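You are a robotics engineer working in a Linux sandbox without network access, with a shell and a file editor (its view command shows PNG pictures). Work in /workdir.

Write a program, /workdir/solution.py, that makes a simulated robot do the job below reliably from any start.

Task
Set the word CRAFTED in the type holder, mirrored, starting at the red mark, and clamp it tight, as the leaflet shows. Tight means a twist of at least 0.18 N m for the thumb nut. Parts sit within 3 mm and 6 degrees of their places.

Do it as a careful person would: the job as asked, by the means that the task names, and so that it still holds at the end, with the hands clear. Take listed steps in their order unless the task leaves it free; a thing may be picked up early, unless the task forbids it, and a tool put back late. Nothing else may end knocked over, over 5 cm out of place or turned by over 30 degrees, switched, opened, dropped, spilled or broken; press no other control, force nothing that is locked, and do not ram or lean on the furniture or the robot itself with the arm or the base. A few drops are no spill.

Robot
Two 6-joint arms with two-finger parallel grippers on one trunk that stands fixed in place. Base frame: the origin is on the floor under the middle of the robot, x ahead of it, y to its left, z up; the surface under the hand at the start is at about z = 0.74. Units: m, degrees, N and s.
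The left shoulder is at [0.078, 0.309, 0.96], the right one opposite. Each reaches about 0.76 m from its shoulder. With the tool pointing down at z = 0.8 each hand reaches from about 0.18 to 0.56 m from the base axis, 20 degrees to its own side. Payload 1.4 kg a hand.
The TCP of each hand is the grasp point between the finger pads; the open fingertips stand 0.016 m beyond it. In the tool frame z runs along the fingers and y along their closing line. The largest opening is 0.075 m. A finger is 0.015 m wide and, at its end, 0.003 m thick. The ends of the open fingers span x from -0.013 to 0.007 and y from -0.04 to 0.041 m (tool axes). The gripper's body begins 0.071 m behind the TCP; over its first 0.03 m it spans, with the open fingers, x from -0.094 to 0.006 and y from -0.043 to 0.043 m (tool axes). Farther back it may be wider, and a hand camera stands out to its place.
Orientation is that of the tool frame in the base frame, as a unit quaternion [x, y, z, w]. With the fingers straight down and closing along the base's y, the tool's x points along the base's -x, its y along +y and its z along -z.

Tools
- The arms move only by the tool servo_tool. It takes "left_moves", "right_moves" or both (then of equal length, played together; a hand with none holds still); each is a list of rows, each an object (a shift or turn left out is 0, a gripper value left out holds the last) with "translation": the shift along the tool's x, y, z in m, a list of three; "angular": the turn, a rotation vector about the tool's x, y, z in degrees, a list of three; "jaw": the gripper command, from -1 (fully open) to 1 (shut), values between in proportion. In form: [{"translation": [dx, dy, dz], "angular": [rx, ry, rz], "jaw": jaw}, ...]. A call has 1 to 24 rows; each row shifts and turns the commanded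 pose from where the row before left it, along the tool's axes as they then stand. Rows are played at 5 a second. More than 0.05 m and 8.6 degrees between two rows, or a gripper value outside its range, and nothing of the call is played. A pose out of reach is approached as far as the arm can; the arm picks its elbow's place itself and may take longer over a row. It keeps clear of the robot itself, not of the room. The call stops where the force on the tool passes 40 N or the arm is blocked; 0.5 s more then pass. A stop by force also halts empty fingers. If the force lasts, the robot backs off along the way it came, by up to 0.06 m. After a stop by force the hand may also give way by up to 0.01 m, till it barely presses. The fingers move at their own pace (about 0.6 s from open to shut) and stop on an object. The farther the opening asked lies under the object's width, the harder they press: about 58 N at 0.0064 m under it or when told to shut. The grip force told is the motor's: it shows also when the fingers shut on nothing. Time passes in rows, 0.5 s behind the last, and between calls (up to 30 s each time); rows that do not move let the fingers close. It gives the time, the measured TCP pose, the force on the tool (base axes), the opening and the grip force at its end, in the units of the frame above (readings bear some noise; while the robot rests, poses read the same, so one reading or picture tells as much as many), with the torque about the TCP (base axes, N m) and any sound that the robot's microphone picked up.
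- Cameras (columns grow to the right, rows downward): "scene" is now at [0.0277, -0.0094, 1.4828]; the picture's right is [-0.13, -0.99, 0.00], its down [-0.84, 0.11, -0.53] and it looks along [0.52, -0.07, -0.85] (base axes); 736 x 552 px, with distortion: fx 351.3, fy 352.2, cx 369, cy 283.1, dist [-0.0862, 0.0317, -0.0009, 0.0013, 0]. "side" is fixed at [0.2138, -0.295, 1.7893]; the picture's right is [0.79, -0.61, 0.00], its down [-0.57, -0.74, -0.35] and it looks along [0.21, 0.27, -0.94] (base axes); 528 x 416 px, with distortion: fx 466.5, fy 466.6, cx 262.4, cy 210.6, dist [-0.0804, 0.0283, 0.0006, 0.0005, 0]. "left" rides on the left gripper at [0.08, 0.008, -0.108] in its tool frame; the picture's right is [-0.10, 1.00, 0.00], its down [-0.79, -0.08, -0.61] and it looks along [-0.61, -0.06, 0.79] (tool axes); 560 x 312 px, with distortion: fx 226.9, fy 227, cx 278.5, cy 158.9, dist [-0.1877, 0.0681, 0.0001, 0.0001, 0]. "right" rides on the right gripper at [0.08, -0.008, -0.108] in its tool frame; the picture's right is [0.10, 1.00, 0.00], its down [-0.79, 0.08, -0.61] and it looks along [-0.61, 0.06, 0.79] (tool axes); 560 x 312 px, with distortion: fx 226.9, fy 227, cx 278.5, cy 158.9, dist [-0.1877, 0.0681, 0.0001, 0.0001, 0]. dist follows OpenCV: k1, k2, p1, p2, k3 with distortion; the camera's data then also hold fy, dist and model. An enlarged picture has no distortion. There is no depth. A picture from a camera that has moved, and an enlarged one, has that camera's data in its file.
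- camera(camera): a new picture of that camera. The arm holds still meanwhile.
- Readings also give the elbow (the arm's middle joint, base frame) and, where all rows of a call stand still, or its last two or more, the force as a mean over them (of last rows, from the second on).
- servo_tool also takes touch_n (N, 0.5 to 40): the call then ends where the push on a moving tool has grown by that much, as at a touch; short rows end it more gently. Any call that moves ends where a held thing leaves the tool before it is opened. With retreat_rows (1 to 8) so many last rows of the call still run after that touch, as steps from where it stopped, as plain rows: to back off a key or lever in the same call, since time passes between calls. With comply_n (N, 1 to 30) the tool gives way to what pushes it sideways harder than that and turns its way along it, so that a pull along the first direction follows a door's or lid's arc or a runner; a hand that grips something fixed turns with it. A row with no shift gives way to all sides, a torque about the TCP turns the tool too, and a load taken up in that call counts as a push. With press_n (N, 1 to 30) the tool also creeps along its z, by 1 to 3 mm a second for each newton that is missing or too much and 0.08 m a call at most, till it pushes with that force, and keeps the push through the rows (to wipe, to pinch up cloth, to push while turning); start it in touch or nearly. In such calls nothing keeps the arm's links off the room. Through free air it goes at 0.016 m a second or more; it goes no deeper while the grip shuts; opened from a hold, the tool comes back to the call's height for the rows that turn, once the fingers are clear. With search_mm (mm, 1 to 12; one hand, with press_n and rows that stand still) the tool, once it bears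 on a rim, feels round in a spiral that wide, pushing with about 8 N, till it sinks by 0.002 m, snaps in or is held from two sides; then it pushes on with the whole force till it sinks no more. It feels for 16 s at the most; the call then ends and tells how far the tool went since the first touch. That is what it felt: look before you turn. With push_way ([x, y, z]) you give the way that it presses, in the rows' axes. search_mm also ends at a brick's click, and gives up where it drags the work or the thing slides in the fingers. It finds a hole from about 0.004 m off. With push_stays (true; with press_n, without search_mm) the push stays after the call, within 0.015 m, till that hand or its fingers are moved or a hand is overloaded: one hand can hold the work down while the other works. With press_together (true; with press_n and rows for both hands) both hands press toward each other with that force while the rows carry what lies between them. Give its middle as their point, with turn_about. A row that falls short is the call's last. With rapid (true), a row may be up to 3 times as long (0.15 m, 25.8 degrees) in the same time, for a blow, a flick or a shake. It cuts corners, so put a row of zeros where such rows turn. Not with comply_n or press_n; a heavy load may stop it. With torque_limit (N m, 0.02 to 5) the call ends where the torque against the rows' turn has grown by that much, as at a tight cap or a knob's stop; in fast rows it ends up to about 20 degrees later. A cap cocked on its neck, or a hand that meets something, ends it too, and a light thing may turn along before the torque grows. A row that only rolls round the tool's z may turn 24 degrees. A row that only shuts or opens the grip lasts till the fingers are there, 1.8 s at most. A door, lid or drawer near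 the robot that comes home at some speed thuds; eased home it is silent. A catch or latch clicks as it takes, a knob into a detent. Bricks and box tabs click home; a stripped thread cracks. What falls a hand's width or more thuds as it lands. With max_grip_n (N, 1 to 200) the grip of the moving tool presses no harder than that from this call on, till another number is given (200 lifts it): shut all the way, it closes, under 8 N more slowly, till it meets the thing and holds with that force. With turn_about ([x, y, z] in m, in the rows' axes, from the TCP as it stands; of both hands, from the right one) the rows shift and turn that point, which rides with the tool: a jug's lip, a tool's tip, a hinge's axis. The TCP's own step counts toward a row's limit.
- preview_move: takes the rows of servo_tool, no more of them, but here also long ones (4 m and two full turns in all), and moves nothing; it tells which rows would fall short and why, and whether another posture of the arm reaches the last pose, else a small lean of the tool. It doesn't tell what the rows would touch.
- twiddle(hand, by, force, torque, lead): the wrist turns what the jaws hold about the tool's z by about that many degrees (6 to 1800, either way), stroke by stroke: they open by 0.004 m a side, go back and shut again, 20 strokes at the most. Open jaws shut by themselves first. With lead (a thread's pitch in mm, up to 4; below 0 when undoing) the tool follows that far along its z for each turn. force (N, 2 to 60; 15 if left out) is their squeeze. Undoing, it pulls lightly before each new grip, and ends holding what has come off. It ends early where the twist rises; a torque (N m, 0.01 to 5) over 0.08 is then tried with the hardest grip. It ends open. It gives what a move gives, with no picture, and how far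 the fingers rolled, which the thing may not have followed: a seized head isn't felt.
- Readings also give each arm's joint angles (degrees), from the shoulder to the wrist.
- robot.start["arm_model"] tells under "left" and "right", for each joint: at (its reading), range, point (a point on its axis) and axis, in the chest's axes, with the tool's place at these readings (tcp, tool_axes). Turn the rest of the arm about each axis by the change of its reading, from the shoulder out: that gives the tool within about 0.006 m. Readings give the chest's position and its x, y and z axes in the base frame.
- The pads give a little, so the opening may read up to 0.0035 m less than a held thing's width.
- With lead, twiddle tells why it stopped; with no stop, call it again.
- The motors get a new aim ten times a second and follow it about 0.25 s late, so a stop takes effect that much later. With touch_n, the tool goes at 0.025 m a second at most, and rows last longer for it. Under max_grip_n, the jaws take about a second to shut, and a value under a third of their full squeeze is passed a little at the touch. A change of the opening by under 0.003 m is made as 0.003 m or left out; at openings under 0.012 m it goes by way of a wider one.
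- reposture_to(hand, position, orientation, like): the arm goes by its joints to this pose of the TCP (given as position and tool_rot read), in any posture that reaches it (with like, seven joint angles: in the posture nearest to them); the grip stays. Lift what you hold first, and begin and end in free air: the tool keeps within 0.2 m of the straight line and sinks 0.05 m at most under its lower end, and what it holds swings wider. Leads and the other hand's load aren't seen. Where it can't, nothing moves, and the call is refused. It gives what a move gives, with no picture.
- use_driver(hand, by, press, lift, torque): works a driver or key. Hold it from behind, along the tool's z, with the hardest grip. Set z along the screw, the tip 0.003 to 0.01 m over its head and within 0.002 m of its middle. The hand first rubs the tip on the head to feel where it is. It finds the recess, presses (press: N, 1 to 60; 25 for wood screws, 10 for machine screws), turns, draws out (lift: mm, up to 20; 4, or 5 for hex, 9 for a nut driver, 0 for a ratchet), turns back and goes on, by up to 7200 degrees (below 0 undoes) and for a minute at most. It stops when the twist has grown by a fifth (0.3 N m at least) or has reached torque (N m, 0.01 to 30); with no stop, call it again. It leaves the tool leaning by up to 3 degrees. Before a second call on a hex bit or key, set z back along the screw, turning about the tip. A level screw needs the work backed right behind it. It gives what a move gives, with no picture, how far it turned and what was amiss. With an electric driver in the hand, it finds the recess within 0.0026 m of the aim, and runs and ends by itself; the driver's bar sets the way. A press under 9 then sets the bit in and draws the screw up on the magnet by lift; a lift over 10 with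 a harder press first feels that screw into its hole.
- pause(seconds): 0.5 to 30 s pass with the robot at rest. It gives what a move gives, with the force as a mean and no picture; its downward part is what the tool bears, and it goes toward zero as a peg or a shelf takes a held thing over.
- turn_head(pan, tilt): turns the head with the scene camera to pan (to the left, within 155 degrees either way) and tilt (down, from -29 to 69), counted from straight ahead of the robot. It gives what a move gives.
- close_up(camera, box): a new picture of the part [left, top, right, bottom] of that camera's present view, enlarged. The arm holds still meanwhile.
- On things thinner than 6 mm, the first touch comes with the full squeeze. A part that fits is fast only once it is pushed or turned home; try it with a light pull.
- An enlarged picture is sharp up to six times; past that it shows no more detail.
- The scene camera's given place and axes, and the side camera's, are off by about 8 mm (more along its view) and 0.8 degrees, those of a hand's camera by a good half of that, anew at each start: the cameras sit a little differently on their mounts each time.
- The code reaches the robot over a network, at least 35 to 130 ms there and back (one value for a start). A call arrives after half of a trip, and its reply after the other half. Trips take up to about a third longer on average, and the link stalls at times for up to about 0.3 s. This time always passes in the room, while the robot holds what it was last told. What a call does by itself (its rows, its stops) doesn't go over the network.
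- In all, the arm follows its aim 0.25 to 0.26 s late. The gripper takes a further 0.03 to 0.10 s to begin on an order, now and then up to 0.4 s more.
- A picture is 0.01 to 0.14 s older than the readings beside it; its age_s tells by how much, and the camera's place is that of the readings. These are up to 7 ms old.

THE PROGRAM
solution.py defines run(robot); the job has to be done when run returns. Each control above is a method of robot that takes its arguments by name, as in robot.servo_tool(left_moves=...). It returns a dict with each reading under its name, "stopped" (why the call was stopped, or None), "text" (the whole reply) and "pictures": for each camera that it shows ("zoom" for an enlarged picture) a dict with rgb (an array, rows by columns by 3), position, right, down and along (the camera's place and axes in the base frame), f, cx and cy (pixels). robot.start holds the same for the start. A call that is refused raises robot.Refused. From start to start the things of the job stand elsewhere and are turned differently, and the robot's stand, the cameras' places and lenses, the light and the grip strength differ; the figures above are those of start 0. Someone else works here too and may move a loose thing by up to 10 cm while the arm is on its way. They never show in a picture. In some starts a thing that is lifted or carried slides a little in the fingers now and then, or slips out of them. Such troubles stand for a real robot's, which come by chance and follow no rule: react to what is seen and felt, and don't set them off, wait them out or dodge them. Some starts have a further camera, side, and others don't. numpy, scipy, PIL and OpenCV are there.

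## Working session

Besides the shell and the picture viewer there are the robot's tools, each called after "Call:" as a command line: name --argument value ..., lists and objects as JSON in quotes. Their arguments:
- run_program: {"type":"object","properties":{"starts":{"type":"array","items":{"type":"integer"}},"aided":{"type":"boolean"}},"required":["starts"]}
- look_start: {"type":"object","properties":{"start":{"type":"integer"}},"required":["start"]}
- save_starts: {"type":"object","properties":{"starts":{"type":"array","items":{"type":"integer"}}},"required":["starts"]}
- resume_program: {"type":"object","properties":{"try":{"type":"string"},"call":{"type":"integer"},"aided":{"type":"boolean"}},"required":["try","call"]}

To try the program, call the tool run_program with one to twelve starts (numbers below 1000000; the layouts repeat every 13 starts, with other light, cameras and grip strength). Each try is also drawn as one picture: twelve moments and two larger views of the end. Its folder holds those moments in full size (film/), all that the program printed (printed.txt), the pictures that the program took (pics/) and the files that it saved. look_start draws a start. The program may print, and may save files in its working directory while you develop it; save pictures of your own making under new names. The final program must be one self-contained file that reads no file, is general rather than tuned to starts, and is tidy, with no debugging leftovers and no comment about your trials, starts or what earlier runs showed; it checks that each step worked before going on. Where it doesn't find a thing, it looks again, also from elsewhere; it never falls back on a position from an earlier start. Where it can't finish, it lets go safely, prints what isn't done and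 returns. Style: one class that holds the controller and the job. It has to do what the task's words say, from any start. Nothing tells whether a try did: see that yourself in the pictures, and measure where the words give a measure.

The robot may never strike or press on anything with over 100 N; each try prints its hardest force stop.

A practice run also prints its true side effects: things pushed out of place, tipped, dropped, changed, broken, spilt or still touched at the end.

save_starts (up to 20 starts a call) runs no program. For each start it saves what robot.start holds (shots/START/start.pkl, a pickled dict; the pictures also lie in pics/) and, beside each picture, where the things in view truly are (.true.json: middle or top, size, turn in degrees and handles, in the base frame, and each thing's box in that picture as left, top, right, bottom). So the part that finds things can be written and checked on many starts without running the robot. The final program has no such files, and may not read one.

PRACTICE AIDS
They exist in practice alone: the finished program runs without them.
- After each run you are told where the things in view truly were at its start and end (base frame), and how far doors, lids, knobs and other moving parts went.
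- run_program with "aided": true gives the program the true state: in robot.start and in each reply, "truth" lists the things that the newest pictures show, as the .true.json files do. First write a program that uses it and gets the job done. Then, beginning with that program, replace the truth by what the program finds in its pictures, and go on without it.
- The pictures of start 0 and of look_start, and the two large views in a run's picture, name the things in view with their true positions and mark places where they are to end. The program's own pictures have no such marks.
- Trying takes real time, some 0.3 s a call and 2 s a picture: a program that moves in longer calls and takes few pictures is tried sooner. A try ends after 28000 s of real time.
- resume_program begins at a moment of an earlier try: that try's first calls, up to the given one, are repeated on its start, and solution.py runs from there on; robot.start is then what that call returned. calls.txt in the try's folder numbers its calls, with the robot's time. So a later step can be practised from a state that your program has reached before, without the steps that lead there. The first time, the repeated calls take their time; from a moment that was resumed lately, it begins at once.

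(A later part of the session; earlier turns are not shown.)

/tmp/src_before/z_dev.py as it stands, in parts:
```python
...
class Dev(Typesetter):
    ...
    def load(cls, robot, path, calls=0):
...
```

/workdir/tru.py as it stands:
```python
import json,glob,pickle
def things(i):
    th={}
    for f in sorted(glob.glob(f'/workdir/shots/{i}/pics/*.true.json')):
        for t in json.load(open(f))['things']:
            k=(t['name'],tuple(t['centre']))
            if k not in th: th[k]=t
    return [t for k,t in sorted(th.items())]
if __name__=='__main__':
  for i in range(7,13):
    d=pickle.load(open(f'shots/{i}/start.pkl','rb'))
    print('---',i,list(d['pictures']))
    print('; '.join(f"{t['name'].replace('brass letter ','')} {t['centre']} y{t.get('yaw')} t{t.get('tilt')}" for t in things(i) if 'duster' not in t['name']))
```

View /workdir/start0/pics/000_scene.png

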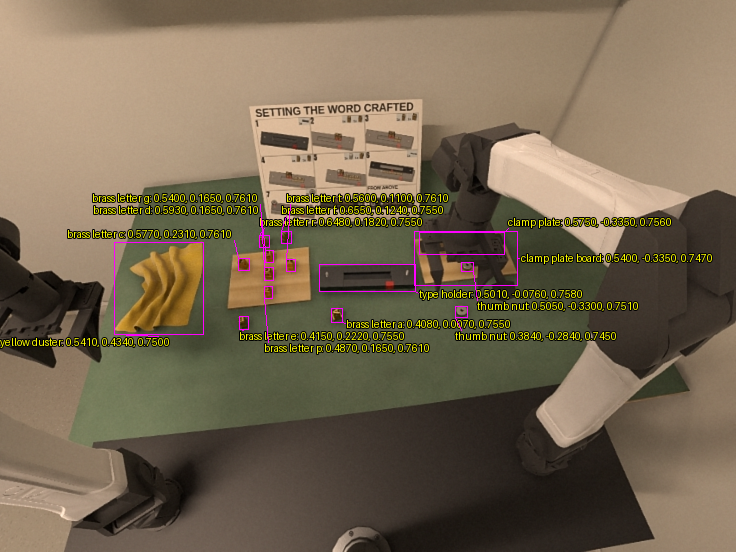

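```bash
cd /workdir && ls runs/014_start0 | grep -v '^v0' ; for r in 013 014 019; do echo "== $r"; f=$(ls runs/${r}_start0/*.py 2>/dev/null | head -1); [ -n "$f" ] && sed -n '/^def run/,$p' $f; done; echo; tail -30 runs/014_start0/printed.txt | cut -c1-220; tail -25 runs/019_start0/printed.txt | cut -c1-220
```

```text
calls.txt
film
film.png
hover.pkl
moves.pkl
pics
placed.pkl
printed.txt
solution.py
== 013
def run(robot):
    J = Dev(robot)
    J.aim_head(); J.survey()
    for arm in J.arms:
        J.calibrate_eye(arm); J.calibrate_arm(arm); J.park(arm)
    for step in range(16):
        try:
            J.survey()
            J.note("row", [(i.name, round(float(apply(inv(J.holder.T @ J.packed(i.name)), i.T[:3, 3])[0]) * 1e3, 1)) for i in J.row[-2:]], [i.name for i in J.loose])
            J.dump(f"s{J.calls}.pkl")
            if len(J.row) == 8:
                break
            name = ROW[len(J.row)]
            item = [i for i in J.loose if i.name == name][0]
            J.advance(item, J.entry(name), J.set_piece)
        except InterruptedError as e:
            J.note("SETBACK", e)
            break
== 014
def run(robot):
    J = Dev.load(robot, "013_start0/s421.pkl"); J.loud = True
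    def finish(arm, place):
        J.line_up(arm, place, 0.0165, (0.0005, 0.0005))
        J.dump("hover.pkl"); J.note("hover")
        for k in range(4):
            J.move(arm, J.upwards(arm, -0.007, 0.002)); J.tell("down", arm)
            J.sight_place(arm, place); J.note(gap(pose(), J.offset(arm, place)))
        J.let_go(arm); J.park(arm)
        J.peek(["plate", "holder"])
        J.dump("placed.pkl")
    J.advance(J.plate, pose([0, 0, 0.025]), finish)
== 019
def run(robot):
    J = Dev.load(robot, "014_start0/placed.pkl")
    J.loud = False
    J.resync()
    J.holder.form = holder_shape()
    J.row = [thing(n, piece_shape(n), J.holder.T @ pose([-0.0005, 0, 0]) @ J.packed(n)) for n in ROW]
    J.plate.T = J.holder.T @ pose([0, 0, PLATE_SEAT * MM]); J.plate_on = True; J.plate.form = plate_shape()
    for side, nut in zip((1, -1), sorted([i for i in J.loose if i.name == "nut"], key=lambda i: i.T[0, 3])):
        nut.form = nut_shape()
        place = pose([side * STUD_AT * MM, 0, THREAD_START * MM])
        for k in range(3):
            if any(n is nut for n in J.nuts.values()): break
            def finish(arm, place):
                J.set_nut(arm, place); nut.T = J.holder.T @ place; nut.doubt = spread_of([0.0002, 0.0002, 0.003], 0.5); J.nuts[side] = nut
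            J.advance(nut, place, finish)
            if side not in J.nuts:
                for arm in J.arms: J.park(arm)
                sight = sight_of(J.head_view(OVERVIEW, 1.3), lambda p: J.head_view(p, 6)); J.find_fixtures(sight); J.loose = []; J.find_loose(sight)
                nut = [i for i in J.loose if i.name == "nut" and apart(i.T, J.holder.T) > 0.12][0]
        for arm in J.arms: J.park(arm)
    J.dump("nuts.pkl"); J.note("nuts")
    nut = J.nuts[1]
    S = J.plan_strokes(nut); arm = S.arm; J.note(S.tilt, S.first, S.last)
    at = lambda yaw: J.joints_for(arm, J.stroke_pose(nut, yaw, S.tilt))
    J.travel(arm, at(S.first), jaw=jaw_for(0.042))
    for k in range(16):
        v = J.glance(arm, nut.T[:3, 3], 2.0)
        J.look(arm, J.holder, 0.005, v); J.look(arm, nut, 0.004, v)
        z = (inv(J.holder.T) @ nut.T)[2, 3] * 1e3
        J.note("nut z", z, [(t["centre"][2], t["yaw"]) for t in J.truth if t["name"] in ("thumb nut", "type holder") and apart(t["centre"], nut.T) < 0.11])
        if np.linalg.norm(gap(fk(arm.base, at(S.first)), fk(arm.base, arm.read))[:3]) > 0.003:
            J.settle(arm, at(S.first))
        if z < 27.2:
            break
        J.set_jaw(arm, 0, max_grip_n=25)
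        J.follow(arm, [at(y) for y in np.linspace(S.first, S.last, 24)[1:]], torque_limit=0.2)
        J.set_jaw(arm, 0.042)
        J.follow(arm, [at(y) for y in np.linspace(heading(-J.tool(arm)[:3, 0]), S.first, 24)[1:]])
    J.dump("near.pkl"); J.note("near")
    for stroke in range(4):
        J.set_jaw(arm, 0, max_grip_n=25)
        out = []
        for y in np.arange(S.first, S.last + 1, -10):
            J.follow(arm, [at(y - d) for d in (2.5, 5, 7.5, 10)])
            out.append((round(float(wrap(heading(-J.reading(arm.name)[:3, 0]) - heading(-arm.aim[:3, 0]))), 1), J.reply[arm.name + "_torque"][2]))
        J.note(out)
        J.relax(arm); J.set_jaw(arm, 0.042)
        J.follow(arm, [at(y) for y in np.linspace(heading(-J.tool(arm)[:3, 0]), S.first, 24)[1:]])
        v = J.glance(arm, nut.T[:3, 3], 2.0); J.look(arm, J.holder, 0.005, v); J.look(arm, nut, 0.004, v)
        J.note("nut z", (inv(J.holder.T) @ nut.T)[2, 3] * 1e3, [(t["centre"], t["yaw"]) for t in J.truth if t["name"] in ("thumb nut", "type holder") and apart(t["centre"], nut.T) < 0.11])
        if max(o[1] for o in out) > 0.3: break

[447 t791] held plate ok [ 0.   0.   0.1  0.1  0.1 -0. ]
[447 t791] look r holder ok item [-0.3  0.7  0.  -0.   0.   0.1] tool [ 0.5 -1.1 -0.   0.2 -0.5 -0.1]
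[447 t791] line_up plate [[1.9, 1.2], [1.9, 0.4]] [ 1.9  0.8 16.3  0.3  0.4 -0.2]
[451 t802] held plate ok [ 0.  0.  0.  0. -0. -0.]
[451 t802] look r holder ok item [ 0.6 -0.8 -0.   0.   0.  -0.1] tool [-0.9  1.5  0.4 -0.1 -0.6  0.1]
[451 t802] line_up plate [[-0.6, -0.3], [-0.6, -1.0]] [-0.6 -0.6 16.4  0.5  0.  -0.2]
[456 t817] held plate ok [-0.   0.1  0.1  0.1 -0.  -0. ]
[456 t817] look r holder ok item [-0.4  0.9  0.  -0.   0.   0.1] tool [ 0.7 -1.4 -0.1  0.2 -0.1 -0.1]
[456 t817] line_up plate [[2.8, 2.6], [2.8, 0.9]] [ 2.8  1.8 16.7  0.   0.5 -0.5]
[461 t832] held plate ok [-0.  -0.1 -0.   0.   0.  -0. ]
[461 t832] look r holder ok item [ 0.5 -0.9 -0.   0.1  0.  -0.2] tool [-0.7  1.3 -0.  -0.2 -0.2  0.1]
[461 t832] line_up plate [[-0.4, 0.1], [-0.4, -0.7]] [-0.4 -0.3 17.   0.2 -0.1 -0.2]
[461 t832] hover
[462 t833] down [489.9 -68.4 785.1] [-4.1, -1.6, 4.1] [-0.08, 0.02, 0.03] 0.0373 [26.7, 57.5, 62.1, 52.4, 13.8, -56.7] 
[463 t833] held plate ok [-0.  -0.   0.   0.  -0.1 -0. ]
[463 t833] look r holder ok item [ 0.3 -0.6  0.7 -0.1  0.   0.2] tool [-1.4  0.6 -5.8  0.3  0.3 -0. ]
[463 t833] [-0.4 -3.7  3.9 -0.7  0.  -0.4]
[464 t836] down [488.7 -67.8 779. ] [-1.2, -0.3, 7.0] [-0.16, 0.0, 0.01] 0.0373 [26.7, 57.5, 62.1, 52.4, 13.8, -56.7] 
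[465 t836] held plate ok [-0.  -0.1 -0.  -0.  -0.  -0. ]
[465 t836] look r holder ok item [-0.  -1.2  0.  -0.   0.   0.1] tool [ 0.1  1.6  0.1  0.1 -0.2  0. ]
[465 t836] [-3.3 -3.7  3.7 -0.5  0.2 -0.5]
[466 t837] down [489.1 -65.9 778.6] [-10.5, -4.7, 7.5] [-0.1, -0.15, 0.03] 0.0373 [26.6, 57.7, 61.9, 52.4, 13.9, -56.4] 
[467 t837] held plate ok [-0.  -0.   0.   0.   0.1  0. ]
[467 t837] look r holder ok item [ 0.1 -0.  -0.   0.   0.   0.1] tool [-0.   0.   0.3 -0.1 -0.2 -0. ]
[467 t837] [-3.6 -3.4  3.5 -0.3 -0.  -0.7]
[468 t839] down [489.7 -65.5 771.5] [-7.3, -2.7, 8.8] [-0.06, -0.2, 0.03] 0.0373 [26.6, 58.7, 61.8, 51.7, 13.9, -56.3] 
[469 t839] held plate ok [-0.1  0.  -0.3 -0.5  3.4  0.3]
[469 t839] look r holder ok item [-0.3  0.2 -0.1 -0.3 -0.2  0.3] tool [ 0.5 -0.1  1.   1.4  1.3 -0.2]
[469 t839] [-4.  -2.1 -2.3 -2.6 -2.  -1.4]
[474 t848] [('type holder', [0.501, -0.076, 0.758], -95.0, 0), ('clamp plate', [0.502, -0.076, 0.764], 85.0, 0)]
[501 t896] advance nut upright right direct [-6.0, 48.0, 87.0, 41.0, 20.0, -83.0]
[516 t928] line_up nut  [2.6 1.8 7.9 0.2 0.3 0.6]
[518 t932] line_up nut  [-0.7 -0.1  7.9  0.1  0.2 -0. ]
[520 t934] nut lowered [-1.   0.7  3.8] 0.0047
[526 t950] line_up nut  [-1.   0.5  8.4  0.3  0.  -0.1]
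[529 t957] line_up nut  [ 0.3 -0.6  7.5  0.1  0.1  0.2]
[531 t959] nut lowered [ 0.1  0.1 -0.1] -0.0001
[535 t968] nuts
[535 t968] 15 107.8644 -72.1356
[538 t975] nut z 33.0063 [(0.758, -95.0), (0.777, 152.0)]
[546 t1004] nut z 32.4506 [(0.758, -95.0), (0.777, -27.0)]
[553 t1022] nut z 32.5514 [(0.758, -95.0), (0.776, 154.0)]
[560 t1047] nut z 32.3273 [(0.758, -95.0), (0.776, -26.0)]
[567 t1072] nut z 31.4746 [(0.758, -95.0), (0.775, 154.0)]
[574 t1098] nut z 30.9111 [(0.758, -95.0), (0.775, -26.0)]
[581 t1123] nut z 30.3889 [(0.758, -95.0), (0.774, 154.0)]
[588 t1148] nut z 29.9173 [(0.758, -95.0), (0.774, -26.0)]
[595 t1172] nut z 29.2476 [(0.758, -95.0), (0.773, 154.0)]
[602 t1197] nut z 28.7624 [(0.758, -95.0), (0.773, -26.0)]
[609 t1223] nut z 28.2167 [(0.758, -95.0), (0.772, 154.0)]
[616 t1247] nut z 27.6436 [(0.758, -95.0), (0.772, -26.0)]
[623 t1273] nut z 27.0392 [(0.758, -95.0), (0.771, 155.0)]
[623 t1273] near
[642 t1308] [(1.9, 0.26), (2.1, 0.3), (1.7, 0.19), (1.8, 0.22), (2.4, 0.33), (1.7, 0.21), (1.6, 0.23), (2.7, 0.33), (2.0, 0.18), (2.0, 0.21), (2.6, 0.31), (1.3, 0.17), (1.9, 0.23), (2.2, 0.29), (1.1, 0.2), (1.5, 0.22), (
[647 t1316] nut z 27.0278 [([0.5, -0.076, 0.758], -95.0), ([0.492, -0.173, 0.771], 143.0)]
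```

```bash
cd /workdir && python3 - <<'E'
from tru import things
import pickle,os
for i in range(13):
    tr=things(i)
    p=f'runs/007_start{i}/log.pkl'
    if os.path.exists(p): tr+= [t for l in pickle.load(open(p,'rb')) for t in l['truth']]
    seen={}
    for t in tr:
        if 'board' in t['name'] or 'duster' in t['name']: continue
        seen.setdefault((t['name'],round(t['centre'][0],2),round(t['centre'][1],2)),t)
    print(i,'; '.join(f"{t['name'].split()[-1]} {t['centre'][0]:.2f},{t['centre'][1]:.2f},{(t['centre'][2]-.74)*1e3:.0f}"+(f" T{t['tilt']}" if t.get('tilt') else '')+(f" y{t['yaw']:.0f}" if t['name'][-1] in 'pg' or 'holder' in t['name'] or 'plate' in t['name'] else '') for k,t in sorted(seen.items())))
E
```

```text
0 spacer 0.66,-0.39,12; a 0.41,0.01,15; c 0.58,0.23,21; d 0.59,0.17,21; e 0.41,0.22,15; f 0.66,0.12,15; g 0.54,0.17,21 y-95; p 0.49,0.17,21 y88; r 0.65,0.18,15; t 0.56,0.11,21; plate 0.57,-0.34,16 y-90; nut 0.38,-0.28,5; nut 0.51,-0.33,11; holder 0.50,-0.08,18 y-95
1 spacer 0.39,-0.24,12; a 0.39,0.15,15; c 0.55,0.25,21; d 0.68,0.19,15; e 0.47,0.27,21; f 0.59,0.03,15; g 0.54,0.19,21 y-91; p 0.48,0.19,21 y92; r 0.75,0.23,15; t 0.51,0.11,21; plate 0.57,-0.34,16 y-90; nut 0.29,-0.34,5; nut 0.50,-0.33,11; holder 0.52,-0.08,18 y-90
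2 spacer 0.57,-0.09,12; a 0.40,0.23,8 T90; c 0.52,0.34,21; d 0.57,0.21,21; e 0.48,0.33,21; f 0.56,0.14,15; g 0.51,0.28,21 y-102; p 0.46,0.28,21 y81; r 0.69,0.29,15; t 0.50,0.18,21; plate 0.57,-0.23,16 y-90; nut 0.43,-0.02,5; nut 0.51,-0.23,11; holder 0.50,0.02,18 y-91
3 spacer 0.40,-0.14,12; a 0.41,-0.09,15; c 0.52,0.20,9 T98; d 0.59,0.06,21; e 0.48,0.10,21; f 0.56,0.02,21; p 0.49,0.07,21 y89; r 0.74,0.12,15; t 0.53,-0.03,21; plate 0.57,-0.44,16 y-89; nut 0.42,-0.53,5; nut 0.51,-0.43,11; holder 0.52,-0.18,18 y-91
4 spacer 0.71,-0.31,12; a 0.41,0.04,15; c 0.54,0.26,21; d 0.65,0.16,8 T90; e 0.42,0.13,15; f 0.60,-0.04,15; g 0.55,0.16,21 y-91; p 0.50,0.16,21 y92; r 0.61,0.26,21; t 0.53,0.10,21; plate 0.57,-0.36,16 y-99; nut 0.41,-0.25,5; nut 0.51,-0.35,11; holder 0.49,-0.08,18 y-81
5 spacer 0.71,-0.46,12; a 0.42,-0.07,15; c 0.57,0.17,21; d 0.65,0.01,15; e 0.44,0.17,6 T90; f 0.60,0.06,21; g 0.53,0.12,21 y-96; p 0.48,0.12,21 y87; r 0.65,0.18,15; t 0.54,0.03,21; plate 0.57,-0.39,16 y-89; nut 0.44,-0.20,5; nut 0.50,-0.38,11; holder 0.51,-0.13,18 y-93
6 spacer 0.65,-0.26,12; a 0.47,0.16,21; c 0.56,0.30,21; d 0.73,0.16,15; e 0.47,0.24,21; f 0.66,0.04,15; g 0.55,0.20,21 y-90; p 0.49,0.20,21 y93; r 0.66,0.25,15; t 0.51,0.07,7 T90; plate 0.57,-0.34,16 y-90; nut 0.45,-0.13,5; nut 0.51,-0.33,11; holder 0.52,-0.08,18 y-92
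7 spacer 0.67,-0.25,12; a 0.44,0.16,21; c 0.53,0.25,21; d 0.72,0.17,15; e 0.48,0.26,21; f 0.65,0.06,15; g 0.52,0.19,21 y-106; p 0.46,0.20,21 y77; r 0.66,0.20,15; t 0.51,0.06,9 T98; plate 0.57,-0.35,16 y-92; nut 0.41,-0.20,5; nut 0.50,-0.34,11; holder 0.52,-0.08,18 y-90
8 spacer 0.45,-0.10,12; a 0.42,0.15,15; c 0.52,0.32,21; d 0.60,0.24,21; e 0.40,0.27,15; f 0.60,0.17,21; g 0.54,0.27,21 y-94; p 0.49,0.27,21 y89; r 0.65,0.28,8 T90; t 0.54,0.20,21; plate 0.57,-0.26,16 y-85; nut 0.36,-0.13,5; nut 0.50,-0.26,11; holder 0.54,0.02,18 y-94
9 spacer 0.43,-0.26,12; a 0.43,0.19,9 T98; c 0.56,0.36,21; d 0.60,0.27,21; e 0.38,0.31,15; f 0.66,0.09,15; g 0.54,0.27,21 y-94; p 0.49,0.27,21 y89; r 0.59,0.30,21; t 0.56,0.18,21; plate 0.58,-0.25,16 y-89; nut 0.34,-0.11,5; nut 0.51,-0.25,11; holder 0.54,0.02,18 y-95
10 spacer 0.64,-0.29,12; a 0.43,0.03,15; c 0.56,0.16,21; d 0.67,0.04,15; e 0.43,0.16,15; f 0.60,-0.15,15; g 0.54,0.07,21 y-94; p 0.49,0.07,21 y89; r 0.66,0.16,9 T98; t 0.56,-0.01,21; plate 0.57,-0.43,16 y-90; nut 0.40,-0.26,5; nut 0.51,-0.43,11; holder 0.50,-0.17,18 y-90
11 spacer 0.56,0.05,12; a 0.48,0.11,21; c 0.55,0.30,7 T90; d 0.67,0.19,15; e 0.47,0.24,21; f 0.56,-0.04,15; g 0.52,0.17,21 y-96; p 0.47,0.18,21 y87; r 0.56,0.23,21; t 0.52,0.11,21; plate 0.57,-0.34,16 y-90; nut 0.40,-0.21,5; nut 0.51,-0.33,11; holder 0.48,-0.08,18 y-83
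12 spacer 0.42,-0.14,12; a 0.50,0.07,21; c 0.54,0.26,21; d 0.69,0.20,15; e 0.47,0.26,21; f 0.64,-0.01,15; p 0.48,0.16,21 y92; r 0.70,0.24,15; t 0.53,0.10,21; plate 0.57,-0.35,16 y-85; nut 0.46,-0.38,9 T15; nut 0.50,-0.35,11; holder 0.51,-0.08,18 y-91
```

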